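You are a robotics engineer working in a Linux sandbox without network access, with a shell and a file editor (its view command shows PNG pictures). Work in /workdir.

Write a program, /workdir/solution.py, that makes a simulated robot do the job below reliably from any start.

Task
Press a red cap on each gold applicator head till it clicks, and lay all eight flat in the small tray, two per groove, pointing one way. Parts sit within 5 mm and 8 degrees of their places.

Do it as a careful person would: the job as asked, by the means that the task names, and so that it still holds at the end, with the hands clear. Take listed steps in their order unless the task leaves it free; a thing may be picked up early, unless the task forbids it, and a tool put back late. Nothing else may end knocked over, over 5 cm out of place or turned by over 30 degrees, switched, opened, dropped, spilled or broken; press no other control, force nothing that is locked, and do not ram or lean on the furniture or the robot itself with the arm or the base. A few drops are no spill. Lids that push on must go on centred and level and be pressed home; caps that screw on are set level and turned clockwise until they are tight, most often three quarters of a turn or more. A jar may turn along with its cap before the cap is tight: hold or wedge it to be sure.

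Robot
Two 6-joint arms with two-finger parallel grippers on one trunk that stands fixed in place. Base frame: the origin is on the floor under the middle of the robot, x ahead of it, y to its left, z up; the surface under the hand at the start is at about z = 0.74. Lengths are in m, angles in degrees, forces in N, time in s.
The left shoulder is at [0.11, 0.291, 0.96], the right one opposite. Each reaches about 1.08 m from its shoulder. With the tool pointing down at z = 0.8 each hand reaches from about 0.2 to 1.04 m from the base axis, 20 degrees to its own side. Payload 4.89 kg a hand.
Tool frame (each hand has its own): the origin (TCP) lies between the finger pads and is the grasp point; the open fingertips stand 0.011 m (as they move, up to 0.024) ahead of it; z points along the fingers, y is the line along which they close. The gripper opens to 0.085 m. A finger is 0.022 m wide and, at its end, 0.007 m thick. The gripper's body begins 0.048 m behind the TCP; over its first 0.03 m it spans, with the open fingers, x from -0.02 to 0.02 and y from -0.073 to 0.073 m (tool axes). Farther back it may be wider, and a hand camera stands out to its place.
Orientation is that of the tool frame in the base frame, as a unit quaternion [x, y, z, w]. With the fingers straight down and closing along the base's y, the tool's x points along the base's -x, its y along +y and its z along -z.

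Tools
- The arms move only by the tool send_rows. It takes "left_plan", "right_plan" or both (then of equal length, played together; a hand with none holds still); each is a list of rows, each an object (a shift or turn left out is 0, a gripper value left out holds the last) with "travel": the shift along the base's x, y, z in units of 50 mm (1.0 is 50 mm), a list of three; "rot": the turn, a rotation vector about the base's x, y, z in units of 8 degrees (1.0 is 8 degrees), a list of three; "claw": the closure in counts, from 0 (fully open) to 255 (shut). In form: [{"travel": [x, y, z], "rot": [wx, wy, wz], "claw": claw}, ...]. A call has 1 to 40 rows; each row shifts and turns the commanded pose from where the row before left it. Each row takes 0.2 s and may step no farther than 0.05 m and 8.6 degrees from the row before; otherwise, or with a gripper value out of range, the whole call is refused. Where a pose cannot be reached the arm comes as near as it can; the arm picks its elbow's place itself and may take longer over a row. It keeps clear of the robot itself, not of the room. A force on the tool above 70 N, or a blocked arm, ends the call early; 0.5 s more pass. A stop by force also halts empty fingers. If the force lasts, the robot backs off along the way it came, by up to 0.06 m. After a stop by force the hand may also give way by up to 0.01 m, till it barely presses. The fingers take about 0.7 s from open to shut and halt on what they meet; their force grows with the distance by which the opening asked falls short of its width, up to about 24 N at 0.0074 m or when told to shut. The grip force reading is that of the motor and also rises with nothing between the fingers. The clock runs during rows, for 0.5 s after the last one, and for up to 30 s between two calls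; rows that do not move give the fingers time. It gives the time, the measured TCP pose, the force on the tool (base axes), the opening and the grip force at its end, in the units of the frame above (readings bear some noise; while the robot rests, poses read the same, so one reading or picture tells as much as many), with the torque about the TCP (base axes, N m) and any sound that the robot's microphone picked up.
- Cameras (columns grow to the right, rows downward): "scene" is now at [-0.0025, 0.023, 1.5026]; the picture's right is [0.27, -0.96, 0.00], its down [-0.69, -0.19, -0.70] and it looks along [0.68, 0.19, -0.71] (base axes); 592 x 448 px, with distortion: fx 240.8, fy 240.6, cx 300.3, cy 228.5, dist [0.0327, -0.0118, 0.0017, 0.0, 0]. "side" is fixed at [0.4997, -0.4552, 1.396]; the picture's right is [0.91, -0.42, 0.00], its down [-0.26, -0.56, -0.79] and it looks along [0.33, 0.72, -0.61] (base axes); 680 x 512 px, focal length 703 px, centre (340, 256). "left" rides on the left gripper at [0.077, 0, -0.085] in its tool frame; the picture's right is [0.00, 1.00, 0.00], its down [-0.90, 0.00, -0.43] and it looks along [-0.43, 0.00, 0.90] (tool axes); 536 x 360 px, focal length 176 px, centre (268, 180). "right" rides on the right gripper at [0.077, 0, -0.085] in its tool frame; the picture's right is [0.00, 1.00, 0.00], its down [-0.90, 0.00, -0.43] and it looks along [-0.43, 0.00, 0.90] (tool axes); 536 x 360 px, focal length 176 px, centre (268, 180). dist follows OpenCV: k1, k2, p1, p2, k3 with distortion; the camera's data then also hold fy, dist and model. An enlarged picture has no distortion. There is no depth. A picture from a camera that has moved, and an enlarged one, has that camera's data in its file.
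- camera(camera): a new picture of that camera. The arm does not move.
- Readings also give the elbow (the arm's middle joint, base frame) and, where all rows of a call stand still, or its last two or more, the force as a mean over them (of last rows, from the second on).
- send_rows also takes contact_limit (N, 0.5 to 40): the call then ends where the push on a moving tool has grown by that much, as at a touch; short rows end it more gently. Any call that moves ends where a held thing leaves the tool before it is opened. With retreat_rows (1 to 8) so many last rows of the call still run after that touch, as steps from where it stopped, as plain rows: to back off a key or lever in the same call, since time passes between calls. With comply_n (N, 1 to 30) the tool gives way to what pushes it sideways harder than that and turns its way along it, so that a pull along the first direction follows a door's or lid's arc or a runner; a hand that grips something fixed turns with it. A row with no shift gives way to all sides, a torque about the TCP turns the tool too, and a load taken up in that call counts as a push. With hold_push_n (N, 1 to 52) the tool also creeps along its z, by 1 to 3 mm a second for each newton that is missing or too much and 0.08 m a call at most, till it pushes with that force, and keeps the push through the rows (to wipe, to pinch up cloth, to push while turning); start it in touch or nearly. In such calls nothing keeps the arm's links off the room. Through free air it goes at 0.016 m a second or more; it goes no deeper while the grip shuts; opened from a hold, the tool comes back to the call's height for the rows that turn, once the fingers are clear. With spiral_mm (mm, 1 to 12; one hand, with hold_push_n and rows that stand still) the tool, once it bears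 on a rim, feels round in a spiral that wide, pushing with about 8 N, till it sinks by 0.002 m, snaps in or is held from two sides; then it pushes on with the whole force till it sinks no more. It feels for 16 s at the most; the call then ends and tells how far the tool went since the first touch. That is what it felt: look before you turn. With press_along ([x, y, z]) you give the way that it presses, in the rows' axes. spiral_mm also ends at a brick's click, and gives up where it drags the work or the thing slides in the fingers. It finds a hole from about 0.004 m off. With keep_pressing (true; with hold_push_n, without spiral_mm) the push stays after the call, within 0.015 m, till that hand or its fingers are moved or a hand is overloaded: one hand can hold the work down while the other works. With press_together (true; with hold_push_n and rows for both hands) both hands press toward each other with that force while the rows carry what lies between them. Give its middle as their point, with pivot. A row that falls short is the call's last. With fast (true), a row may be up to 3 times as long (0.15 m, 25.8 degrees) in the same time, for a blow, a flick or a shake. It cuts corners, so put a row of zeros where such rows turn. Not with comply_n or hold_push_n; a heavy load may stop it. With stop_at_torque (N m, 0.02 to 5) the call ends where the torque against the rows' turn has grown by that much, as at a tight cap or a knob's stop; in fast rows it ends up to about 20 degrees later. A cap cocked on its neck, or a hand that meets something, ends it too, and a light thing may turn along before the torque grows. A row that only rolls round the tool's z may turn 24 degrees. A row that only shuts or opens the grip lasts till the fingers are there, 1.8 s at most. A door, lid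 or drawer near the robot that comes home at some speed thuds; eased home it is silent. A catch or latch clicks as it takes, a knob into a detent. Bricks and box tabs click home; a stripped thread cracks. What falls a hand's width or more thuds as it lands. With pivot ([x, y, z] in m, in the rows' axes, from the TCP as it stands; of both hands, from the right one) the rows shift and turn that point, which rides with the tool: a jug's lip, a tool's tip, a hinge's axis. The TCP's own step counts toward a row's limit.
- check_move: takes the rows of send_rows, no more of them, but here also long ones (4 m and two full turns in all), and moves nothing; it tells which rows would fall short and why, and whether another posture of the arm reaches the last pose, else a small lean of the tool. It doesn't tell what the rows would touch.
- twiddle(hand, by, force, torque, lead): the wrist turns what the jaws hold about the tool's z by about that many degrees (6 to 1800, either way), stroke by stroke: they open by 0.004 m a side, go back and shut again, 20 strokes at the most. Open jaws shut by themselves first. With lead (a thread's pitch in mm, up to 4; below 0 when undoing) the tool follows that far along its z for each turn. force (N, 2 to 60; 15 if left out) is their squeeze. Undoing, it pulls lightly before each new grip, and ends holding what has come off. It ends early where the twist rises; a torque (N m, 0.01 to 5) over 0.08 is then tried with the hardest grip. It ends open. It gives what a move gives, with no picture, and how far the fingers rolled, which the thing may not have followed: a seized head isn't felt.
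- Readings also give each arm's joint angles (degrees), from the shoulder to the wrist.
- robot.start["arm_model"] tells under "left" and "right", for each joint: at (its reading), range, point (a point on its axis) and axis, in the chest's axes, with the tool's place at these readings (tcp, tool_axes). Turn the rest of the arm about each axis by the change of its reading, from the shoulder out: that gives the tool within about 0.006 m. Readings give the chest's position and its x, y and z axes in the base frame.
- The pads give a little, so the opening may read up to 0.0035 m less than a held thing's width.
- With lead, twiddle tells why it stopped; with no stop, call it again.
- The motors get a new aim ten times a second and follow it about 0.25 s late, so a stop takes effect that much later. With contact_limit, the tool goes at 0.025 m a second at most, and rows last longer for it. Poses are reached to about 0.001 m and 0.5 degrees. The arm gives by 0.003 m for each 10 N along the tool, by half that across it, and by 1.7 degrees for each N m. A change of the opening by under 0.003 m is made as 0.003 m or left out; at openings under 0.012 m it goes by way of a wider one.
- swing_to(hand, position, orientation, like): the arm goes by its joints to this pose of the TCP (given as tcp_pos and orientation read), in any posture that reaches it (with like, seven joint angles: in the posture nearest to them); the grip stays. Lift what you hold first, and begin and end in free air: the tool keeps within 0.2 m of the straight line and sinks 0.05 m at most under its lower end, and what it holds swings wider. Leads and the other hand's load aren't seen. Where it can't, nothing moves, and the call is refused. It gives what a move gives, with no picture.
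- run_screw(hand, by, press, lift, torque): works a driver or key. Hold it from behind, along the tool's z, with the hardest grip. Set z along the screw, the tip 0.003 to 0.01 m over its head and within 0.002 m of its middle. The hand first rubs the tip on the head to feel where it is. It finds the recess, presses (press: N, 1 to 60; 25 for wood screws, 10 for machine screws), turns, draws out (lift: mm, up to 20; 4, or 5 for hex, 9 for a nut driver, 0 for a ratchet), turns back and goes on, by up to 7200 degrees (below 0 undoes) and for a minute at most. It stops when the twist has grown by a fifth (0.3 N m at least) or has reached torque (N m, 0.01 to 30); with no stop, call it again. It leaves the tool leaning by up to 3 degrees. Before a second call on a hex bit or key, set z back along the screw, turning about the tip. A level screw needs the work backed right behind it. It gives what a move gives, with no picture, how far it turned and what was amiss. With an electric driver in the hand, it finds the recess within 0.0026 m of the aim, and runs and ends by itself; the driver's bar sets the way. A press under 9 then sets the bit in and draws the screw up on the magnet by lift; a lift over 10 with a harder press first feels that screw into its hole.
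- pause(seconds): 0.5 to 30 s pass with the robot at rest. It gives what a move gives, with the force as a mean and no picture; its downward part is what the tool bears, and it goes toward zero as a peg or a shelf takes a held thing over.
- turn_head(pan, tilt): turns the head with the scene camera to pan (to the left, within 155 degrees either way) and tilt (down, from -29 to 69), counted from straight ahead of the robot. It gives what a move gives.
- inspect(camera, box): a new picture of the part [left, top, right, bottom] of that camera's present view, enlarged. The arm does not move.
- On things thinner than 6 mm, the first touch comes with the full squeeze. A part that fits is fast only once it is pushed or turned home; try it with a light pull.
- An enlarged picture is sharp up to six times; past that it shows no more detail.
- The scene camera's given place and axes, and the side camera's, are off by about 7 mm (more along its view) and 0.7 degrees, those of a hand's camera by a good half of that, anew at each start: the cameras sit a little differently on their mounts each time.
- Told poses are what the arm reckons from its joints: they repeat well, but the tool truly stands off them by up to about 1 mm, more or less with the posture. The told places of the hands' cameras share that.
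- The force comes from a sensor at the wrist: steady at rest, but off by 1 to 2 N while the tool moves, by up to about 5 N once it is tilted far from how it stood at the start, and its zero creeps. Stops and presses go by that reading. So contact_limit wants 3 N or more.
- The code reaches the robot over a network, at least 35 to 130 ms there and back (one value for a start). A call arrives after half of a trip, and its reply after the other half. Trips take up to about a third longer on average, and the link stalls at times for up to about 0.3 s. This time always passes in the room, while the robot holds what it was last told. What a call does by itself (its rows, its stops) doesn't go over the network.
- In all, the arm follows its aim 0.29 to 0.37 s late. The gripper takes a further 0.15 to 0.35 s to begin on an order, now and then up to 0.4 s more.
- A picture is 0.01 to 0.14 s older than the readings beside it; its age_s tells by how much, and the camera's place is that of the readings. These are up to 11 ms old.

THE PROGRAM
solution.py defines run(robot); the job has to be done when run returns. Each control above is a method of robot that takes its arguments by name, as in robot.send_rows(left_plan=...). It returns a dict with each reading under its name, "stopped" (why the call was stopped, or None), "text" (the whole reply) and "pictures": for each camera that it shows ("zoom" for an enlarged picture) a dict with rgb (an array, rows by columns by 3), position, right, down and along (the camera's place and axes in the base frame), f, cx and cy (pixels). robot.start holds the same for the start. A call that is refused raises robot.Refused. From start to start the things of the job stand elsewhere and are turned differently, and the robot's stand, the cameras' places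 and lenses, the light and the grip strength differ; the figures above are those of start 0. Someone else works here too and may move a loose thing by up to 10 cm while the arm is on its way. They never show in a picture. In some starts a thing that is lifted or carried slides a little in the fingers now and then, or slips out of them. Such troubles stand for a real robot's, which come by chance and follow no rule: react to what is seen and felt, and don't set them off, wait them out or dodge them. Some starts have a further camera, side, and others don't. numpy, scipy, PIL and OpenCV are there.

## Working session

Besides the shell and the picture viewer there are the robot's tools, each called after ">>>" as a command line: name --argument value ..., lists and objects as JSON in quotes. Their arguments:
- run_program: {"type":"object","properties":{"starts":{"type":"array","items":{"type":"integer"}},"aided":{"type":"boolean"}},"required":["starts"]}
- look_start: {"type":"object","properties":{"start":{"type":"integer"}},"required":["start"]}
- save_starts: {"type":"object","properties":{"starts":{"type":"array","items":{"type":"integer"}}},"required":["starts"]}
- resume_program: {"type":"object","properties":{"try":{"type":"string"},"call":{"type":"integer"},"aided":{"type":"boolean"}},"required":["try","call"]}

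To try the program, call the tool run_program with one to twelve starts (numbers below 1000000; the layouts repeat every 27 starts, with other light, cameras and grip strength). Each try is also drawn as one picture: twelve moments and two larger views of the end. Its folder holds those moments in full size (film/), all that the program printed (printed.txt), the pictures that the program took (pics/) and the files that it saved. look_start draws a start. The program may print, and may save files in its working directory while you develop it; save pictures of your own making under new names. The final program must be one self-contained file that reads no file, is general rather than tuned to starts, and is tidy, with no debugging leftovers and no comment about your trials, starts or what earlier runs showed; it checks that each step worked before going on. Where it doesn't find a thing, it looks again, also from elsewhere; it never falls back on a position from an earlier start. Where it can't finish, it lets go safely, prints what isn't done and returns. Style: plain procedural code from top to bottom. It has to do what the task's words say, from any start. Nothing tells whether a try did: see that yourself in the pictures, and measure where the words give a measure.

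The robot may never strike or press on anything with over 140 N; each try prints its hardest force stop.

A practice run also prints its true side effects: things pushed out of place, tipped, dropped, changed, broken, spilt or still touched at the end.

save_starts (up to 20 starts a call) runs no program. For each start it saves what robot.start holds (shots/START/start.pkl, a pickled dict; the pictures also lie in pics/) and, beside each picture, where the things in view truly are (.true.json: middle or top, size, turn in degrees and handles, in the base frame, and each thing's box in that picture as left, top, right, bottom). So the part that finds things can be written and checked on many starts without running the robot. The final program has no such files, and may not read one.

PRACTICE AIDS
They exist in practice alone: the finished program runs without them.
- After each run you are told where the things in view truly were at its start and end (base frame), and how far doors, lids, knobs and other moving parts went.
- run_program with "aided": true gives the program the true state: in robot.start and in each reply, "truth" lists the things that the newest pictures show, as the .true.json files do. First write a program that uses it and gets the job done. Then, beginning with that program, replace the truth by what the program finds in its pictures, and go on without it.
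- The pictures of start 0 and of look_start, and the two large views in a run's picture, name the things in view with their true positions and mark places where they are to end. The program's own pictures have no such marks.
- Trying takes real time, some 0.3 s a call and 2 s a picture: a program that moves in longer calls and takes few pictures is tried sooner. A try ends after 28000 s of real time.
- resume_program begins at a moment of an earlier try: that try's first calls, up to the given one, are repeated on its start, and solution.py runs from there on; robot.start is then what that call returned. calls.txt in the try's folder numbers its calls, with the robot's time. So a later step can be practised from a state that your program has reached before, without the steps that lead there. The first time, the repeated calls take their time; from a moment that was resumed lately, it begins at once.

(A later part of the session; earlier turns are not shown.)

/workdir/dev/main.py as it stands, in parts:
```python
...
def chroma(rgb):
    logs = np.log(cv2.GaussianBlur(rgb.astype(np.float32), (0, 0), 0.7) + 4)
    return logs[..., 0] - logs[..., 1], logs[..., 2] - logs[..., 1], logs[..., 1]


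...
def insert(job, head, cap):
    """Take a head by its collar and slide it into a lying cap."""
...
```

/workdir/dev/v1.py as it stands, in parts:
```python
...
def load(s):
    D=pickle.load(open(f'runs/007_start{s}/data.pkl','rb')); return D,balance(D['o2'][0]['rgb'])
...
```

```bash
        if over_tray(job, part.pose[:3, 3]):
            part.pose = tray.pose @ inv(job.tray.pose) @ part.pose
    job.tray = tray


def find_mouth(view, cap):
    """Turn a cap's frame round if need be: the end that shows dark is its mouth."""
    eye = apply(inv(cap.pose), view.camera.pose[:3, 3])
    if (abs(eye[0]) - LENGTH['cap'] / 2) / norm(eye) < 0.2:
        return
    face = corners([np.sign(eye[0]) * LENGTH['cap'] / 2], np.linspace(-0.007, 0.007, 8), (-0.003, 0, 0.003))
    body = corners(np.linspace(-0.015, 0.015, 6), np.linspace(-0.008, 0.008, 5), [0.008])
    face, body = (np.median(sample(view.rgb[..., 0], project(view.camera, apply(cap.pose, p)))) for p in (face, body))
    if (face < 0.45 * body) != (eye[0] < 0):
        cap.pose = cap.pose @ turn(z=180)
    cap.mouth_known = True


def examine(job, part):
    """Measure a part from close by, from two sides unless it plainly lies flat."""
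    view = look(job, points_of(part), 0.018)
    found = refit(job, view, part, 0.012)
    if found is None:
        raise RuntimeError('a %s is not where it was' % part.kind)
    sights = [sight_of(job, view, found, 0.015)]
    if sights[0] and found.error > GOOD_FIT:
        found = min(found, recognise(job, sights, part.kind), key=lambda option: option.error)
    if sights[0] and not job.held and (found.error > GOOD_FIT or state_of(job, found) == 'astray'):
        about = shift(*found.pose[:3, 3])
        options = [about @ turn(z=angle) @ inv(about) @ shift(z=0.015) @ tool_pose(job) for angle in (90, -90, 50, -50)]
        aside = next((option for option in options if room(job, option) > 0), None)
        if aside is not None:
            travel(job, aside)
            sights.append(sight_of(job, look(job, points_of(found), 0.018), found, 0.015))
        if len(sights) > 1 and sights[1]:
            found = min(fit(sights, found, ANY_WAY), recognise(job, sights, part.kind), key=lambda option: option.error)
    if found.error > POOR_FIT:
        raise RuntimeError('what lies there does not look like a %s' % part.kind)
    if state_of(job, part) in ('groove', 'placed') and norm(found.pose[:3, 3] - part.pose[:3, 3]) > 0.012:
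        raise RuntimeError('things in the tray have moved')
    if part.kind == 'cap' and found.pose[:3, 0] @ part.pose[:3, 0] < 0:
        found.pose = found.pose @ turn(z=180)
    part.mouth_known &= bool(found.pose[:3, 0] @ part.pose[:3, 0] > 0.8)
    part.pose = found.pose if found.pose[2, 2] > -0.1 else found.pose @ turn(x=180)
    part.out, part.error = 0.0 if part.clicked else found.out, found.error
    if part.kind == 'cap' and not part.mouth_known:
        find_mouth(view, part)


# ---------------------------------------------------------------- grasping

def holds(part, purpose):
    """Ways to hold a part: closing axis, width, point on its x, least and wanted depth, cost."""
    middle = -0.012 if part.kind == 'head' else 0.0
    if purpose == 'insert':
        return [(1, WIDTH, -LENGTH['head'] / 2, 0.002, 0.0045, 0)]
    if purpose == 'lay':
        return [(1, WIDTH, 0.0, 0.002, 0.0025, 0)]
    if purpose == 'squeeze':
        return [(0, length(part), 0.0, 0.004, 0.007, 0)]
    return [(1, WIDTH, middle, 0.0015, 0.005, 0), (2, THICKNESS, middle, 0.002, 0.005, 8),
            (0, length(part), 0.0, 0.002 if part.kind == 'head' else -0.005, 0.005, 6)]


def spare_height(job, tool, gap, widest=None):
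    """How high the fingertips stand over the table or tray under them."""
    tips = apply(tool, tip_corners(gap, widest))
    return (tips[:, 2] - job.table - TRAY_HEIGHT * over_tray(job, tips, 0.001)).min()


def plan_grasp(job, part, purpose, then=()):
    """The best grasp of a part that also lets the hand bring it to the poses `then`."""
    rough = purpose == 'move'
    here, near, options = tool_pose(job), obstacles(job, part), []
    for hold, sign in itertools.product(holds(part, purpose), (1, -1)):
        closing = sign * part.pose[:3, hold[0]]
        if abs(closing[2]) > 0.6:
            continue
        down = closing[2] * closing - (0, 0, 1)
        down /= norm(down)
        square = frame(np.c_[np.cross(closing, down), closing, down], apply(part.pose, [hold[2], 0, 0]))
        base = hold[5] + 0.01 * norm(turn_between(here, square))
        base += 4 * (purpose == 'insert' and square[:3, 0] @ part.pose[:3, 0] < 0)
        rolls, twists = (0, -4, 4, -8, 8) if rough else (0,), (0, -15, 15, -30, 30) if rough else (0,)
        for pitch, roll in itertools.product(range(-35, 36, 5), rolls):
            tool = square @ turn(x=roll) @ turn(y=pitch)
            slants = np.degrees(np.arccos(np.minimum(np.abs(tool[:3, 2] @ np.c_[(0, 0, 1), part.pose[:3, 2]]), 1)))
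            for twist, margin in itertools.product(twists, (0.014, 0.0055)):
                cost = base + 0.008 * slants @ slants + 1.2 * abs(roll) + 0.4 * abs(twist) + 3 * (margin < 0.01)
                options.append((cost, len(options), hold, tool, roll, twist, margin))
    best = None
    for cost, _, (_, width, _, least, wanted, _), square, roll, twist, margin in sorted(options):
        if best and cost >= best.cost:
            break
        opening = min(OPEN, width + margin + 0.0005 * abs(twist))
        advance = shift(z=wanted - fingertip(width))
        tool = square @ turn(z=twist) @ advance
        short = max(0.0, 0.0013 - spare_height(job, tool, width, opening)) / -tool[2, 2]
        if wanted - short < least + width / 3 * np.radians(abs(roll)) or opening < width + 0.005:
            continue
        tool = tool @ shift(z=-short)
        grip = inv(square @ advance @ shift(z=-short)) @ part.pose
        spare = min([room(job, tool), room(job, tool @ shift(z=-0.035))] + [room(job, pose @ inv(grip)) for pose in then])
        if spare < 0:
            continue
        clear = clearance(tool @ shift(z=fingertip(width) - fingertip(opening)), opening, near)
        cost += 400 * max(0.0, 0.02 - spare) + 3000 * max(0.0, 0.004 - clear)
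        if (rough or clear > 0.001) and (best is None or cost < best.cost):
            best = SimpleNamespace(cost=cost, tool=tool, grip=grip, opening=opening, width=width)
    return best


def approach(job, part, purpose, then=()):
    """Hover over a part and look at it; its grasp, or None if it is no longer fit for it."""
    grasp, state = plan_grasp(job, part, purpose, then), state_of(job, part)
    if grasp is None:
        raise RuntimeError('a %s cannot be reached' % part.kind)
    travel(job, raised(job, grasp.tool, grasp.opening), grasp.opening)
    examine(job, part)
    return plan_grasp(job, part, purpose, then) if state_of(job, part) == state else None


def straddle(job, grasp):
    """Bring the open fingers down round the part."""
    hover, here = raised(job, grasp.tool, grasp.opening), tool_pose(job)
    if norm(hover[:3, 3] - here[:3, 3]) > 0.01 or norm(turn_between(here, hover)) > 6:
        travel(job, hover, grasp.opening)
    elif abs(finger_gap(job) - grasp.opening) > 0.003:
        set_gap(job, grasp.opening)
    if descend(job, grasp.tool) > 0.002:
        raise RuntimeError('the fingers met something on the way down')


def take(job, part, grasp, tolerance):
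    """Grip a part and make sure by the opening that it is held."""
    straddle(job, grasp)
    asked = grasp.width - 0.0055
    set_gap(job, asked)
    if not grasp.width - 0.0042 < finger_gap(job) < grasp.width + tolerance:
        set_gap(job, grasp.opening)
        raise RuntimeError('the grip on a %s failed' % part.kind)
    job.parts = [other for other in job.parts if other is not part]
    job.held = SimpleNamespace(part=part, grip=grasp.grip, asked=asked)


def carried(job, tool):
    part = new_part(job.held.part.kind, tool @ job.held.grip, job.held.part.out)
    part.clicked = True
    return part


def check_hold(job):
    """See whether the part has slid in the fingers, and allow for it."""
    tool = tool_pose(job)
    expected = carried(job, tool)
    sight = sight_of(job, look(job, points_of(expected), 0.012), expected, 0.008)
    found = fit([sight], expected, IN_HAND, tool[:3, :3]) if sight else expected
    if found.error > POOR_FIT:
        raise RuntimeError('the part does not sit in the fingers as it did')
    camera = sight.camera
    moved = norm(project(camera, points_of(found)) - project(camera, points_of(expected))).max()
    if moved * pixel_size(camera, expected.pose[:3, 3]) > 0.002:
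        job.held.grip = inv(tool) @ found.pose


def let_go(job, pose, margin):
    """Open the fingers; the part should then lie at this pose."""
    part, job.held = job.held.part, None
    part.pose = pose
    job.parts.append(part)
    set_gap(job, min(OPEN, finger_gap(job) + margin))


def work_spots(job, near, yaw):
    """Poses on the bare table with room to work, the handiest first."""
    space = free_space(job, [])
    places = GRID[::3, ::3][space[::3, ::3] > 0.03]
    places = places[np.abs(norm(places - job.shoulder[:2]) - 0.61) < 0.25]
    remote = norm(places - near[:2])
    heads = np.array([part.pose[:2, 3] for part in job.parts if part.kind == 'head']).reshape(-1, 2)
    if len(heads):
        remote = remote + 0.4 * norm(places[:, None] - heads).min(1)
    yaws = np.arange(-180, 180, 30)
    widths = np.array([lane_width(space, places, yaw + change) for change in yaws])
    cost = remote + 0.0004 * np.abs(yaws)[:, None] + 5 * np.maximum(0.05 - widths, 0) + 1.0 * (widths < 0.038)
    for index in np.argsort(cost, axis=None)[:6000]:
        change, place = np.unravel_index(index, cost.shape)
        spot = shift(*places[place], job.table) @ turn(z=yaw + yaws[change])
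        if all(room(job, spot @ pointing_down((x, 0, 0.028), 180)) > 0.02 for x in (-0.075, 0)):
            yield spot


def put_down(job):
    """Lay what the hand holds flat on a bare spot of the table."""
    part = job.held.part
    if job.held.grip[2, 2] > 0:
        job.held.grip = job.held.grip @ turn(x=180)
    tool = lying(part.kind) @ inv(job.held.grip)
    lean = lean_of(tool)
    tool = spin(-lean * max(0.0, 1 - 25 / max(norm(lean), 1))) @ tool
    lowest = min(points_of(carried(job, tool))[:, 2].min(), apply(tool, tip_corners(finger_gap(job)))[:, 2].min())
    tool = shift(z=-lowest - 0.002) @ tool
    for attempt in range(3):
        now = carried(job, tool_pose(job)).pose
        spot = next((s for s in work_spots(job, now[:3, 3], yaw_of(now)) if room(job, s @ tool) > 0.01), None)
        if spot is None:
            raise RuntimeError('there is no room to put a part down')
        travel(job, raised(job, spot @ tool, finger_gap(job), straight_up=True))
        if descend(job, spot @ tool) < 0.008 or attempt == 2:
            return let_go(job, spot @ lying(part.kind), 0.012)
        job.bare &= norm(GRID - spot[:2, 3]) > 0.05


# ---------------------------------------------------------------- the steps of the job

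def move_aside(job, part):
    """Bring a part from a groove or an awkward place to a bare spot."""
    grasp = approach(job, part, 'move')
    if grasp:
        take(job, part, grasp, 0.015)
        put_down(job)


def check_cap(job, cap):
    """Look at a cap along its length to see how it lies and which end is open."""
    approach(job, cap, 'lay')
    if not cap.mouth_known and state_of(job, cap) == 'table':
        raise RuntimeError('the mouth of a cap does not show')


def entry_poses(cap):
    """The head before the cap's mouth, and slid in as far as the cap lets it."""
    before = -(LENGTH['cap'] + LENGTH['head']) / 2 - 0.008
    return [cap.pose @ shift(before), cap.pose @ shift(-0.003)]


def insert(job, head, cap):
    """Take a head by its collar and slide it into a lying cap."""
    grasp = approach(job, head, 'insert', entry_poses(cap))
    if grasp is None:
        return
    take(job, head, grasp, 0.002)
    travel(job, raised(job, entry_poses(cap)[0] @ inv(job.held.grip), WIDTH, straight_up=True))
    check_hold(job)
    if job.held.grip[0, 0] > 0:
        examine(job, cap)
    start, end = (pose @ inv(job.held.grip) for pose in entry_poses(cap))
    if state_of(job, cap) != 'table' or not cap.mouth_known or room(job, start) < 0:
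        raise RuntimeError('the cap has been moved')
    if not 0 < descend(job, shift(z=-0.003) @ start, slow=0.007) < 0.008:
        raise RuntimeError('the head did not come down on the table')
    here = tool_pose(job)
    end[2, 3] = here[2, 3]
    if send(job, rows_between(here, end, 0.004) + [{}], contact_limit=8):
        send(job, [{}])
    job.parts = [part for part in job.parts if part is not cap]
    reached = inv(cap.pose) @ carried(job, tool_pose(job)).pose
    job.held.part = new_part('pair', cap.pose, 0.004)
    let_go(job, cap.pose @ shift(reached[0, 3] + (length(job.held.part) - LENGTH['head']) / 2), 0.010)


def squeeze(job, pair):
    """Press cap and head together end to end till they click."""
    grasp = approach(job, pair, 'squeeze')
    if grasp is None:
        return
    straddle(job, grasp)
    for _ in range(2):
        set_gap(job, 0.0)
        spare = finger_gap(job) - LENGTH['pair']
        pair.clicked = -0.002 < spare < (0.0012 if 'snap' in job.reading['text'] else 0.0008)
        set_gap(job, min(OPEN, max(finger_gap(job), LENGTH['pair']) + 0.012))
        if pair.clicked:
            pair.out = 0.0
            return
    raise RuntimeError('a cap did not click')


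def free_slot(job):
    """A place in a groove that holds no bare cap, beside a finished part if there is one."""
    slots = []
    for groove in range(len(GROOVES)):
        inside = [p for p in job.parts if over_tray(job, p.pose[:3, 3]) and groove_of(job, p) == groove]
        if len(inside) == 1 and state_of(job, inside[0]) == 'placed':
            other = (inv(job.tray.pose) @ inside[0].pose)[1, 3]
            slots.insert(0, (groove, (other - 3 * np.sign(other) * SLOT) / 2))
        elif not inside:
            slots.append((groove, -SLOT))
    return slots[0] if slots else None


def lay(job, pair, slot):
    """Take a finished part by its sides and lower it into its place."""
    grasp = approach(job, pair, 'lay', [slot_pose(job, *slot)])
    if grasp is None:
        return
    take(job, pair, grasp, 0.002)
    travel(job, raised(job, slot_pose(job, *slot) @ inv(job.held.grip), WIDTH, straight_up=True))
    follow_tray(job)
    check_hold(job)
    tool = slot_pose(job, *slot) @ inv(job.held.grip)
    tool = shift(z=max(0.0, 0.0008 - spare_height(job, tool, WIDTH))) @ tool
    if descend(job, tool) > 0.003:
        raise RuntimeError('the part did not go down into its groove')
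    let_go(job, slot_pose(job, *slot), 0.008)
    travel(job, raised(job, tool_pose(job), finger_gap(job)))
    examine(job, pair)


def next_step(job):
    """The most pressing step with its arguments, or None when nothing is left to do."""
    def among(kinds, *states):
        found = [p for p in job.parts if p.kind in kinds and state_of(job, p) in states and hitches(p) < 5]
        return sorted(found, key=hitches)

    def hitches(part):
        return sum(norm(part.pose[:2, 3] - place) < 0.02 for place in job.troubles)

    def fits(part, purpose, then=()):
        return hitches(part) < 2 and plan_grasp(job, part, purpose, then) is not None

    for part in among(LENGTH, 'astray') + among(['pair'], 'groove'):
        return move_aside, part
    slot = free_slot(job)
    for pair in among(['pair'], 'table'):
        if not pair.clicked:
            return (squeeze, pair) if fits(pair, 'squeeze') else (move_aside, pair)
        if slot:
            return (lay, pair, slot) if fits(pair, 'lay', [slot_pose(job, *slot)]) else (move_aside, pair)
    heads = among(['head'], 'table')
    for cap in among(['cap'], 'table') if heads else []:
        if not cap.mouth_known:
            return (check_cap, cap) if fits(cap, 'lay') else (move_aside, cap)
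        start = entry_poses(cap)[0] @ pointing_down((-0.022, 0, 0.02), 180)
        if (lane_width(free_space(job, [cap]), cap.pose[:2, 3], yaw_of(cap.pose)) < 0.03
                or max(room(job, start), room(job, start @ turn(z=180))) < 0.005):
            return move_aside, cap
        head = min(heads, key=lambda p: norm(p.pose[:2, 3] - cap.pose[:2, 3]) + 0.1 * hitches(p))
        return (insert, head, cap) if fits(head, 'insert', entry_poses(cap)) else (move_aside, head)
    caps = among(['cap'], 'groove') if heads else []
    grooves = [groove_of(job, cap) for cap in caps]
    for cap in sorted(caps, key=lambda p: (hitches(p) // 2, grooves.count(groove_of(job, p)), -groove_of(job, p))):
        return move_aside, cap
    return None


def placed_count(job):
    return sum(state_of(job, part) == 'placed' for part in job.parts)


def prepare(job):
    """Find the tray and the room round it, feel the table and calibrate the camera."""
    job.parts = []
    map_table(job, [seek_tray(job)])
    feel_table(job)
    calibrate(job)


def park_right_arm(robot):
    here = shift(*robot.start['right_tcp_pos'])
    robot.send_rows(right_plan=rows_between(here, shift(0.42, -0.5, max(1.1, here[2, 3])), 0.045))


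def withdraw(job):
    """Set down anything still held and lift the hand clear."""
    try:
        if job.held:
            put_down(job)
    except (RuntimeError, job.robot.Refused):
        if job.held:
            descend(job, shift(z=-0.04) @ tool_pose(job))
            let_go(job, carried(job, tool_pose(job)).pose, 0.012)
    here = tool_pose(job)
    rows = rows_between(here, shift(z=max(0.0, job.table + 0.15 - here[2, 3])) @ here, 0.02)
    job.robot.send_rows(left_plan=rows)


def run(robot):
    start = robot.start
    job = SimpleNamespace(robot=robot, reading=start, table=0.74, mount=np.zeros(6), cast=None, tray=None,
                          parts=[], held=None, troubles=[])
    job.shoulder = np.add(start['chest position'], start['arm_model']['left']['point'][0])
    job.lens = camera_of(start['pictures']['left'], job.mount)
    job.lens.pose = inv(tool_pose(job)) @ job.lens.pose
    job.lens_size = start['pictures']['left']['rgb'].shape[1::-1]
    park_right_arm(robot)

    prepared, surveyed, idle_surveys, hitches = False, False, 0, 0
    for _ in range(MAX_STEPS):
        step = None
        try:
            if not prepared:
                prepare(job)
                prepared = True
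            if job.held:
                put_down(job)
            if not surveyed:
                survey(job, wide=idle_surveys > 1)
                surveyed = True
                if placed_count(job) == COUNT:
                    break
            step = next_step(job)
            if step is None:
                surveyed, idle_surveys = False, idle_surveys + 1
                if idle_surveys > 3:
                    break
            else:
                place = step[1].pose[:2, 3].copy()
                step[0](job, *step[1:])
        except (RuntimeError, robot.Refused) as hitch:
            print('Hitch:', hitch)
            surveyed, hitches = False, hitches + 1
            if step:
                job.troubles.append(place)
            if hitches >= MAX_HITCHES:
                break

    withdraw(job)
    done = placed_count(job)
    if done == COUNT:
        print('All eight heads are capped and lie in the tray.')
    else:
        print('Not done: %d of the %d capped heads are not in their places in the tray.' % (COUNT - done, COUNT))
EOF
cat > dev/shim.py <<'EOF'


# ======== development shim ========
import time as _time, traceback as _tb, pickle as _pk
np.set_printoptions(precision=1,suppress=True,linewidth=200)
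_LOG=[]; _N=[0]; _J=[None]
def _log(*a):
    j=_J[0]; _LOG.append('%6.1f p%03d '%(j.reading['t'] if j else 0,_N[0])+' '.join(str(x) for x in a))
def _ps(p):
    return '%s%s yaw %.1f up %.2f out %.1f err %.2f'%(p.kind,p.pose[:3,3]*1000,yaw_of(p.pose),p.pose[2,2],p.out*1000,p.error)
def _wrap(name,after=None,before=None):
    f=globals()[name]
    def g(job,*a,**k):
        _J[0]=job; t=_time.process_time()
        b=before(job,*a,**k) if before else None
        try: r=f(job,*a,**k)
        except RuntimeError as e:
            if not hasattr(e,'seen'): e.seen=1; _log('!! in',name,':',e)
            raise
        if after: after(job,r,b,_time.process_time()-t,*a,**k)
        return r
    g.__name__=name
    globals()[name]=g
def _send(job,r,b,dt,rows,**k):
    x=[l for l in job.reading['text'].split('\n') if 'heard' in l or 'short' in l or 'reach' in l]
    if x or (job.reading['stopped'] and not k): _log('   send',job.reading['stopped'],x)
_wrap('send',_send)
def _look(job,r,b,dt,*a,**k): _N[0]+=1
_wrap('look',_look)
_wrap('travel')
_wrap('descend',lambda job,r,b,dt,goal,**k:_log('   descend missing %.1f'%(r*1000),'err',(tool_pose(job)[:3,3]-goal[:3,3])*1000,'F',job.reading['left_wrist_force']))
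_wrap('set_gap',lambda job,r,b,dt,gap:_log('   gap asked %.1f got %.1f force %.1f'%(gap*1000,finger_gap(job)*1000,job.reading['left_grasp_force'])))
_wrap('examine',lambda job,r,b,dt,p:_log('  examine',_ps(p),state_of(job,p),'moved',(p.pose[:3,3]-b[:3,3])*1000,'%.1f'%norm(turn_between(b,p.pose)),'mouth' if p.mouth_known else ''),lambda job,p:p.pose.copy())
_wrap('follow_tray',lambda job,r,b,dt:_log('  tray',_ps(job.tray),'moved',(job.tray.pose[:3,3]-b[:3,3])*1000,'%.2f'%norm(turn_between(b,job.tray.pose))),lambda job:job.tray.pose.copy())
_wrap('feel_table',lambda job,r,b,dt:_log('table %.1f'%(job.table*1000)))
_wrap('calibrate',lambda job,r,b,dt:_log('calibrated',np.round(job.mount,2).tolist(),_ps(job.tray),'cpu %.1f'%dt))
def _survey(job,r,b,dt,**k):
    _log('SURVEY',_ps(job.tray),'wall',job.wall[0]*100,'%.3f'%job.wall[1],{c:sum(p.kind==c for p in job.parts) for c in LENGTH},'cpu %.1f'%dt)
    for p in job.parts: _log('      ',_ps(p),state_of(job,p))
    im=np.dstack([job.bare*120+80*(job.to_tall<0),job.bare*120,job.bare*200]).astype('u1')
    im[cells(job.clutter)]=(255,255,0)
    for p in [job.tray]+job.parts: im[cells(points_of(p))]={'tray':(255,255,255),'cap':(255,0,0),'head':(255,200,0),'pair':(0,255,0)}[p.kind]
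    im[np.abs(GRID@job.wall[0]-job.wall[1])<0.002]=(255,0,255)
    cv2.imwrite('map%03d.png'%_N[0],im[::-1,::-1,::-1])
_wrap('survey',_survey)
_wrap('seek_tray',lambda job,r,b,dt:_log('seek',_ps(job.tray)))
def _st(job,r,b,dt,g): pass
_wrap('straddle',None,lambda job,g:_log('  grasp cost %.1f open %.1f lean'%(g.cost,g.opening*1000),lean_of(g.tool)[:2],'roll %.0f room %.0f'%(arm_posture(job,g.tool)[1],room(job,g.tool)*1000),'q7',job.reading['left_joint angles'][-1]))
_wrap('take'); _wrap('put_down',lambda job,r,b,dt:_log('  put',_ps(job.parts[-1])))
_fit=fit
def fit(sights,part,freedoms,axes=np.eye(3)):
    r=_fit(sights,part,freedoms,axes)
    if freedoms is IN_HAND: _log('  hold',part.kind,'shift',axes.T@(r.pose[:3,3]-part.pose[:3,3])*1000,'pitch %.1f err %.2f (was %.2f)'%((axes.T@turn_between(part.pose,r.pose))[1],r.error,error_of(sights,part)))
    return r
_wrap('check_hold',lambda job,r,b,dt:None if job.held.grip is b else _log('  ADOPTED slide'),lambda job:job.held.grip)
for _n in ('move_aside','check_cap','insert','squeeze','lay'):
    _wrap(_n,None,lambda job,p,*a,_n=_n:_log(_n.upper(),_ps(p),state_of(job,p)))
_run=run
def run(robot):
    t=_time.time()
    try: _run(robot)
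    except Exception: _LOG.append(_tb.format_exc()); print(_tb.format_exc()[-600:])
    _log('real %.0f cpu %.0f'%(_time.time()-t,_time.process_time()))
    open('log.txt','w').write('\n'.join(_LOG)+'\n')
EOF
cat > dev/build.sh <<'EOF'
#!/bin/bash
cd /workdir; if [ "$1" = clean ]; then cp dev/main.py solution.py; else cat dev/main.py dev/shim.py $@ > solution.py; fi; python3 -c "import solution" && wc -l solution.py
EOF
chmod +x dev/build.sh; dev/build.sh; python3 -c "
import pickle; s=pickle.load(open('/workdir/shots/0/start.pkl','rb')); print(list(s.keys())); print(s.get('chest position'))"
```

```text
1258 solution.py
['stopped', 'text', 't', 'left_tcp_pos', 'left_orientation', 'left_wrist_force', 'left_ft_torque', 'left_finger_gap', 'left_grasp_force', 'left_joint angles', 'left_elbow', 'right_tcp_pos', 'right_orientation', 'right_wrist_force', 'right_ft_torque', 'right_finger_gap', 'right_grasp_force', 'right_joint angles', 'right_elbow', 'chest position', 'chest axes', 'head pan, tilt', 'pictures', 'arm_model']
[-0.0001, -0.0001, 0.96]
```

>>> run_program --starts '[0]'

```text
start 0: the program ran to its end; ended at 1755 s after 898 calls; force stops 0; side effects: none; picture: runs/008_start0/film.png
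truly, at the start (base frame, m): small grooved tray middle [0.672, 0.23, 0.747], turned -89.0 degrees; gold applicator head middle [0.768, 0.378, 0.747], turned 66.0 degrees; gold applicator head middle [0.592, 0.114, 0.747], turned 163.0 degrees; gold applicator head middle [0.599, 0.386, 0.747], turned 157.0 degrees; gold applicator head middle [0.877, 0.15, 0.747], turned 109.0 degrees; gold applicator head middle [0.718, 0.045, 0.747], turned -5.0 degrees; gold applicator head middle [0.78, 0.118, 0.747], turned 180.0 degrees; gold applicator head middle [0.659, 0.082, 0.747], turned -168.0 degrees; gold applicator head middle [0.836, 0.36, 0.747], turned 169.0 degrees; red cap middle [0.752, 0.26, 0.752], turned 1.0 degrees; red cap middle [0.753, 0.205, 0.752], turned 1.0 degrees; red cap middle [0.698, 0.259, 0.752], turned 1.0 degrees; red cap middle [0.699, 0.201, 0.752], turned 1.0 degrees; red cap middle [0.644, 0.258, 0.752], turned 1.0 degrees; red cap middle [0.645, 0.202, 0.752], turned 1.0 degrees; red cap middle [0.59, 0.255, 0.752], turned 1.0 degrees
truly, at the end (base frame, m): small grooved tray middle [0.67, 0.255, 0.747], turned -88.0 degrees; gold applicator head middle [0.795, 0.449, 0.747], turned 62.0 degrees; gold applicator head middle [0.592, 0.114, 0.747], turned 163.0 degrees; gold applicator head middle [0.749, 0.287, 0.752], turned 2.0 degrees; gold applicator head middle [0.751, 0.235, 0.752], turned 2.0 degrees; gold applicator head middle [0.643, 0.231, 0.752], turned 2.0 degrees; gold applicator head middle [0.697, 0.233, 0.752], turned 2.0 degrees; gold applicator head middle [0.695, 0.285, 0.752], turned 2.0 degrees; gold applicator head middle [0.641, 0.283, 0.752], turned 2.0 degrees; red cap middle [0.642, 0.276, 0.752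], turned 2.0 degrees; red cap middle [0.698, 0.226, 0.752], turned 2.0 degrees; red cap middle [0.75, 0.28, 0.752], turned 2.0 degrees; red cap middle [0.696, 0.278, 0.752], turned 2.0 degrees; red cap middle [0.752, 0.228, 0.752], turned 2.0 degrees; red cap middle [0.644, 0.224, 0.752], turned 2.0 degrees; red cap middle [0.588, 0.279, 0.752], turned 2.0 degrees
Hitch: the grip on a cap failed
Hitch: the grip on a cap failed
Hitch: the grip on a cap failed
Hitch: the grip on a cap failed
Hitch: the grip on a cap failed
Hitch: the grip on a cap failed
Hitch: the grip on a cap failed
Hitch: the grip on a cap failed
Hitch: the fingers met something on the way down
Hitch: the grip on a cap failed
Hitch: what lies there does not look like a cap
Hitch: what lies there does not look like a cap
Hitch: what lies there does not look like a cap
Hitch: the grip on a cap failed
Hitch: what lies there does not look like a cap
Hitch: the grip on a cap failed
Hitch: what lies there does not look like a cap
Hitch: what lies there does not look like a cap
Hitch: the grip on a cap failed
Hitch: the fingers met something on the way down
Not done: 2 of the 8 capped heads are not in their places in the tray.
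```

```bash
cd /workdir; ls runs/008_start0 | head -30; ls runs/008_start0/pics | head -4; head -120 runs/008_start0/log.txt | cut -c1-170; tail -1 runs/008_start0/log.txt
```

```text
calls.txt
film
film.png
log.txt
map013.png
map021.png
map029.png
map037.png
map051.png
map063.png
map075.png
map087.png
map099.png
map124.png
map136.png
map144.png
map154.png
map164.png
map176.png
map190.png
map202.png
map214.png
map226.png
map238.png
map287.png
map304.png
map327.png
map352.png
pics
printed.txt
000_left.json
000_left.png
000_right.json
000_right.png
   5.9 p001 seek tray[676.9 238.5 740. ] yaw 1.3 up 1.00 out 0.0 err 0.75
  15.3 p001    descend missing 7.8 err [-0.4  0.2  7.8] F [-0.3, 0.0, 0.9]
  15.3 p001 table 739.8
  38.5 p009 calibrated [-5.14, -3.39, 4.13, -0.08, -0.19, -0.31] tray[671.3 231.5 739.8] yaw 1.5 up 1.00 out 0.0 err inf cpu 0.6
  46.8 p013 SURVEY tray[671.7 231.7 739.8] yaw 1.4 up 1.00 out 0.0 err 0.12 wall [ -0.7 100. ] 0.680 {'head': 8, 'cap': 8, 'pair': 0} cpu 1.7
  46.8 p013        cap[698.7 201.3 762.8] yaw -86.8 up 1.00 out 0.0 err 1.12 astray
  46.8 p013        cap[593.5 203.  762.8] yaw -87.1 up 1.00 out 0.0 err 0.81 astray
  46.8 p013        cap[646.  203.4 762.8] yaw -87.9 up 1.00 out 0.0 err 0.99 astray
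  46.8 p013        cap[750.9 206.7 762.8] yaw -89.8 up 1.00 out 0.0 err 0.80 astray
  46.8 p013        cap[589.5 257.3 751.8] yaw -89.1 up 1.00 out 0.0 err 1.22 groove
  46.8 p013        cap[697.5 260.9 762.8] yaw -89.2 up 1.00 out 0.0 err 1.02 astray
  46.8 p013        cap[644.8 259.9 762.8] yaw -87.6 up 1.00 out 0.0 err 1.01 astray
  46.8 p013        cap[749.8 261.7 762.8] yaw -88.1 up 1.00 out 0.0 err 0.96 astray
  46.8 p013        head[659.2  83.1 746.6] yaw 102.7 up 0.99 out 0.0 err 0.53 table
  46.8 p013        head[591.9 115.  746.6] yaw 73.4 up 0.99 out 0.0 err 0.44 table
  46.8 p013        head[780.9 119.7 746.6] yaw 90.7 up 0.99 out 0.0 err 0.39 table
  46.8 p013        head[877.  151.2 746.6] yaw 19.6 up 0.99 out 0.0 err 0.88 table
  46.8 p013        head[835.7 360.2 746.6] yaw 81.6 up 0.99 out 0.0 err 1.14 table
  46.8 p013        head[600.3 390.9 746.6] yaw 62.8 up 0.99 out 0.0 err 1.54 table
  46.8 p013        head[768.1 379.5 746.6] yaw -23.7 up 0.99 out 0.0 err 0.82 table
  46.8 p013        head[717.6  46.7 746.6] yaw -95.7 up 0.99 out 0.0 err 0.47 table
  46.8 p013 MOVE_ASIDE cap[698.7 201.3 762.8] yaw -86.8 up 1.00 out 0.0 err 1.12 astray
  54.8 p015   examine cap[698.1 202.  753.4] yaw -88.4 up 1.00 out 0.0 err 0.56 groove moved [-0.6  0.8 -9.4] 5.3 mouth
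  54.8 p015 MOVE_ASIDE cap[593.5 203.  762.8] yaw -87.1 up 1.00 out 0.0 err 0.81 astray
  66.6 p017   examine cap[593.8 202.2 759. ] yaw -93.9 up 0.97 out 0.0 err 0.79 astray moved [ 0.4 -0.8 -3.8] 15.5 mouth
  66.6 p017   grasp cost 8.9 open 56.0 lean [ 9.9 -5.7] roll 9 room 63 q7 -168.6
  75.5 p017    descend missing 0.0 err [-0.2 -0.   0.1] F [-0.2, 0.4, 0.5]
  76.9 p017    gap asked 36.5 got 36.5 force 0.2
  78.2 p017    gap asked 56.0 got 56.5 force 0.1
  78.2 p017 !! in take : the grip on a cap failed
  88.3 p021 SURVEY tray[672.4 232.8 739.8] yaw 1.0 up 1.00 out 0.0 err 0.13 wall [ -1.1 100. ] 0.678 {'head': 8, 'cap': 8, 'pair': 0} cpu 2.0
  88.3 p021        cap[699.  202.1 762.8] yaw -89.5 up 1.00 out 0.0 err 1.19 astray
  88.3 p021        cap[646.2 204.6 762.8] yaw -89.6 up 1.00 out 0.0 err 0.92 astray
  88.3 p021        cap[593.5 206.4 762.8] yaw -88.9 up 1.00 out 0.0 err 0.86 astray
  88.3 p021        cap[751.6 207.1 762.8] yaw -89.3 up 1.00 out 0.0 err 0.82 astray
  88.3 p021        cap[589.9 258.9 751.8] yaw -88.2 up 1.00 out 0.0 err 1.23 groove
  88.3 p021        cap[698.1 261.8 762.8] yaw -88.8 up 1.00 out 0.0 err 1.00 astray
  88.3 p021        cap[750.9 262.5 762.8] yaw -88.3 up 1.00 out 0.0 err 0.96 astray
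  88.3 p021        cap[645.8 261.3 762.8] yaw -88.8 up 1.00 out 0.0 err 0.97 astray
  88.3 p021        head[592.  114.9 746.6] yaw 73.5 up 0.99 out 0.0 err 0.41 table
  88.3 p021        head[781.  119.5 746.6] yaw 90.4 up 0.99 out 0.0 err 0.36 table
  88.3 p021        head[877.7 151.4 746.6] yaw 19.6 up 0.99 out 0.0 err 1.01 table
  88.3 p021        head[835.7 360.4 746.6] yaw 80.7 up 0.99 out 0.0 err 1.06 table
  88.3 p021        head[599.9 389.9 746.6] yaw 61.8 up 0.99 out 0.0 err 1.42 table
  88.3 p021        head[768.1 379.4 746.6] yaw -24.0 up 0.99 out 0.0 err 0.82 table
  88.3 p021        head[717.6  46.6 746.6] yaw -95.0 up 0.99 out 0.0 err 0.50 table
  88.3 p021        head[659.2  82.5 746.6] yaw 104.8 up 0.99 out 0.0 err 1.03 table
  88.3 p021 MOVE_ASIDE cap[699.  202.1 762.8] yaw -89.5 up 1.00 out 0.0 err 1.19 astray
  96.5 p023   examine cap[698.6 203.2 753.7] yaw -88.2 up 0.99 out 0.0 err 0.57 groove moved [-0.4  1.1 -9.1] 6.2 mouth
  96.5 p023 MOVE_ASIDE cap[646.2 204.6 762.8] yaw -89.6 up 1.00 out 0.0 err 0.92 astray
 103.8 p025   examine cap[643.4 204.9 757. ] yaw -84.9 up 0.98 out 0.0 err 0.96 astray moved [-2.8  0.4 -5.8] 13.9 mouth
 103.8 p025   grasp cost 18.0 open 56.0 lean [ 8.4 -9.3] roll 16 room 55 q7 8.1
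 108.7 p025    descend missing 0.0 err [-0.6 -0.3 -0.2] F [0.2, 0.5, 0.8]
 110.0 p025    gap asked 36.5 got 36.0 force 0.0
 111.4 p025    gap asked 56.0 got 56.0 force 0.0
 111.4 p025 !! in take : the grip on a cap failed
 121.2 p029 SURVEY tray[672.3 234.8 739.8] yaw 0.7 up 1.00 out 0.0 err 0.13 wall [ -1.4 100. ] 0.677 {'head': 8, 'cap': 8, 'pair': 0} cpu 2.0
 121.2 p029        cap[698.7 204.1 762.8] yaw -89.1 up 1.00 out 0.0 err 1.16 astray
 121.2 p029        cap[751.3 208.8 762.8] yaw -89.8 up 1.00 out 0.0 err 0.77 astray
 121.2 p029        cap[646.1 208.6 762.8] yaw -89.4 up 1.00 out 0.0 err 0.98 astray
 121.2 p029        cap[593.4 208.9 762.8] yaw -88.8 up 1.00 out 0.0 err 0.84 astray
 121.2 p029        cap[592.8 259.  762.8] yaw -90.9 up 1.00 out 0.0 err 1.00 astray
 121.2 p029        cap[698.  263.6 762.8] yaw -89.2 up 1.00 out 0.0 err 0.94 astray
 121.2 p029        cap[750.8 264.1 762.8] yaw -88.4 up 1.00 out 0.0 err 0.95 astray
 121.2 p029        cap[645.9 263.5 762.8] yaw -88.8 up 1.00 out 0.0 err 0.99 astray
 121.2 p029        head[591.9 115.2 746.6] yaw 73.4 up 0.99 out 0.0 err 0.43 table
 121.2 p029        head[780.9 119.9 746.6] yaw 90.4 up 0.99 out 0.0 err 0.43 table
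 121.2 p029        head[877.6 151.8 746.6] yaw 19.3 up 0.99 out 0.0 err 0.95 table
 121.2 p029        head[835.8 361.1 746.6] yaw 80.2 up 0.99 out 0.0 err 1.00 table
 121.2 p029        head[600.  391.2 746.6] yaw 63.4 up 0.99 out 0.0 err 1.52 table
 121.2 p029        head[768.1 379.7 746.6] yaw -23.5 up 0.99 out 0.0 err 0.79 table
 121.2 p029        head[717.1  46.6 746.6] yaw -94.3 up 0.99 out 0.0 err 0.59 table
 121.2 p029        head[659.   82.3 746.6] yaw 105.2 up 0.99 out 0.0 err 1.17 table
 121.2 p029 MOVE_ASIDE cap[698.7 204.1 762.8] yaw -89.1 up 1.00 out 0.0 err 1.16 astray
 129.5 p031   examine cap[698.1 204.3 754.4] yaw -89.5 up 1.00 out 0.0 err 0.52 groove moved [-0.7  0.2 -8.5] 5.7 mouth
 129.5 p031 MOVE_ASIDE cap[751.3 208.8 762.8] yaw -89.8 up 1.00 out 0.0 err 0.77 astray
 136.9 p033   examine cap[751.3 208.8 756.3] yaw -85.5 up 0.98 out 0.0 err 0.93 astray moved [ 0.  -0.1 -6.5] 12.6 mouth
 136.9 p033   grasp cost 19.0 open 56.0 lean [ 8.1 -4.4] roll 14 room 64 q7 6.6
 142.1 p033    descend missing 0.0 err [-0.5 -0.5 -0.2] F [0.1, 0.1, 0.8]
 143.5 p033    gap asked 36.5 got 36.0 force 0.2
 144.8 p033    gap asked 56.0 got 56.0 force 0.2
 144.8 p033 !! in take : the grip on a cap failed
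 154.8 p037 SURVEY tray[672.  236.3 739.8] yaw 1.4 up 1.00 out 0.0 err 0.13 wall [  0. 100.] 0.688 {'head': 8, 'cap': 8, 'pair': 0} cpu 1.7
 154.8 p037        cap[698.9 205.8 762.8] yaw -89.0 up 1.00 out 0.0 err 1.21 astray
 154.8 p037        cap[646.5 209.8 762.8] yaw -88.2 up 1.00 out 0.0 err 0.96 astray
 154.8 p037        cap[593.5 209.6 762.8] yaw -88.2 up 1.00 out 0.0 err 0.84 astray
 154.8 p037        cap[751.1 212.7 762.8] yaw -88.3 up 1.00 out 0.0 err 0.81 astray
 154.8 p037        cap[592.4 259.5 762.8] yaw -90.2 up 1.00 out 0.0 err 1.06 astray
 154.8 p037        cap[697.7 265.5 762.8] yaw -89.0 up 1.00 out 0.0 err 0.96 astray
 154.8 p037        cap[645.1 264.7 762.8] yaw -88.6 up 1.00 out 0.0 err 1.03 astray
 154.8 p037        cap[750.4 266.4 762.8] yaw -87.2 up 1.00 out 0.0 err 0.99 astray
 154.8 p037        head[592.1 115.1 746.6] yaw 73.0 up 0.99 out 0.0 err 0.43 table
 154.8 p037        head[781.  119.7 746.6] yaw 90.6 up 0.99 out 0.0 err 0.38 table
 154.8 p037        head[877.5 151.5 746.6] yaw 19.4 up 0.99 out 0.0 err 0.86 table
 154.8 p037        head[835.8 360.9 746.6] yaw 80.4 up 0.99 out 0.0 err 1.00 table
 154.8 p037        head[600.4 390.9 746.6] yaw 62.4 up 0.99 out 0.0 err 1.48 table
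 154.8 p037        head[768.1 379.5 746.6] yaw -23.4 up 0.99 out 0.0 err 0.82 table
 154.8 p037        head[717.8  46.5 746.6] yaw -95.2 up 0.99 out 0.0 err 0.54 table
 154.8 p037        head[659.3  82.4 746.6] yaw 104.7 up 0.99 out 0.0 err 1.04 table
 154.8 p037 MOVE_ASIDE cap[698.9 205.8 762.8] yaw -89.0 up 1.00 out 0.0 err 1.21 astray
 162.7 p039   examine cap[697.7 206.3 754.4] yaw -88.2 up 1.00 out 0.0 err 0.64 groove moved [-1.2  0.4 -8.4] 5.7 mouth
 162.7 p039 MOVE_ASIDE cap[592.4 259.5 762.8] yaw -90.2 up 1.00 out 0.0 err 1.06 astray
 170.0 p041   examine cap[589.4 261.  753. ] yaw -88.6 up 1.00 out 0.0 err 0.36 groove moved [-3.   1.5 -9.8] 4.3 mouth
 170.0 p041 MOVE_ASIDE cap[697.7 265.5 762.8] yaw -89.0 up 1.00 out 0.0 err 0.96 astray
 177.2 p043   examine cap[696.7 264.5 754.7] yaw -89.3 up 0.99 out 0.0 err 0.49 astray moved [-1.  -1.  -8.1] 7.0 mouth
 177.2 p043   grasp cost 12.2 open 56.0 lean [-2.2 10. ] roll 1 room 81 q7 2.7
 182.1 p043    descend missing 0.0 err [ 0.2 -0.1 -0.4] F [0.1, -1.2, -0.1]
 184.2 p043    gap asked 36.5 got 42.8 force 19.1
 190.8 p043    descend missing 6.1 err [0.2 0.1 6.1] F [0.1, -0.7, 0.2]
 192.2 p043    gap asked 54.8 got 55.3 force 0.0
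 192.2 p043   put cap[676.  384.  748.8] yaw -89.1 up 1.00 out 0.0 err 0.49
 192.2 p043 MOVE_ASIDE cap[645.1 264.7 762.8] yaw -88.6 up 1.00 out 0.0 err 1.03 astray
 199.5 p045   examine cap[642.1 264.7 755.1] yaw -89.7 up 0.99 out 0.0 err 0.76 astray moved [-2.9  0.  -7.7] 7.0 mouth
 199.5 p045   grasp cost 26.4 open 47.5 lean [-5.2 -0. ] roll -0 room 72 q7 2.7
 205.4 p045    descend missing 0.0 err [ 0.3 -0.2 -0.5] F [0.0, -0.1, 0.5]
 206.8 p045    gap asked 36.5 got 42.8 force 15.7
 213.8 p045    descend missing 7.1 err [0.7 0.3 7.1] F [-0.5, 0.1, 0.3]
 215.1 p045    gap asked 54.8 got 54.8 force 0.1
 215.1 p045   put cap[832.  228.  748.8] yaw -89.5 up 1.00 out 0.0 err 0.76
 215.1 p045 MOVE_ASIDE cap[750.4 266.4 762.8] yaw -87.2 up 1.00 out 0.0 err 0.99 astray
1752.2 p364 real 1536 cpu 141
```

```bash
cd /workdir; ls runs/008_start0/pics | sed -n 7,14p; cat runs/008_start0/pics/011*.json | head -c 600; cat > dev/rep.py <<'EOF'
import sys,glob,json,pickle; sys.path.insert(0,'/workdir/dev')
from main import *
import main
from PIL import Image
np.set_printoptions(precision=2,suppress=True,linewidth=200)
def pic(run,n):
    fs=sorted(f for f in glob.glob(f'/workdir/runs/{run}/pics/*zoom*.png'))
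    f=fs[n-1]; j=json.load(open(f[:-4]+'.json')); j['rgb']=np.array(Image.open(f).convert('RGB')); return j
def mont(ims,cols,name='a.png'):
    ims=list(ims)+[np.zeros_like(ims[0])]*(-len(ims)%cols)
    cv2.imwrite('/workdir/'+name,np.vstack([np.hstack(ims[i:i+cols]) for i in range(0,len(ims),cols)])[...,::-1])
EOF
python3 - <<'EOF'
import sys; sys.path.insert(0,'/workdir/dev')
from rep import *
p=pic('008_start0',1); u,v,g=chroma(p['rgb']); b=(v-u>.22)&(v>.04); cast=np.median(u[b])+.215,np.median(v[b])-.135
ims=[]
for n in (11,12,14,15,16,17):
    p=pic('008_start0',n); u,v,g=chroma(p['rgb']); u=u-cast[0]; v=v-cast[1]; im=p['rgb'].copy()
    gold=(v<-0.2)&(u>-0.12)&(u<0.15-v); red=(u>.17)&(v>-.2)&~gold
    for m,col in ((red,(0,255,255)),(gold,(0,255,0))): cv2.drawContours(im,cv2.findContours(m.astype('u1'),cv2.RETR_LIST,cv2.CHAIN_APPROX_NONE)[0],-1,col,1)
    ims.append(im)
mont(ims,3)
EOF
```

```text
000_side.json
000_side.png
004_zoom.json
004_zoom.png
010_zoom.json
010_zoom.png
013_zoom.json
013_zoom.pngcat: 'runs/008_start0/pics/011*.json': No such file or directory
```

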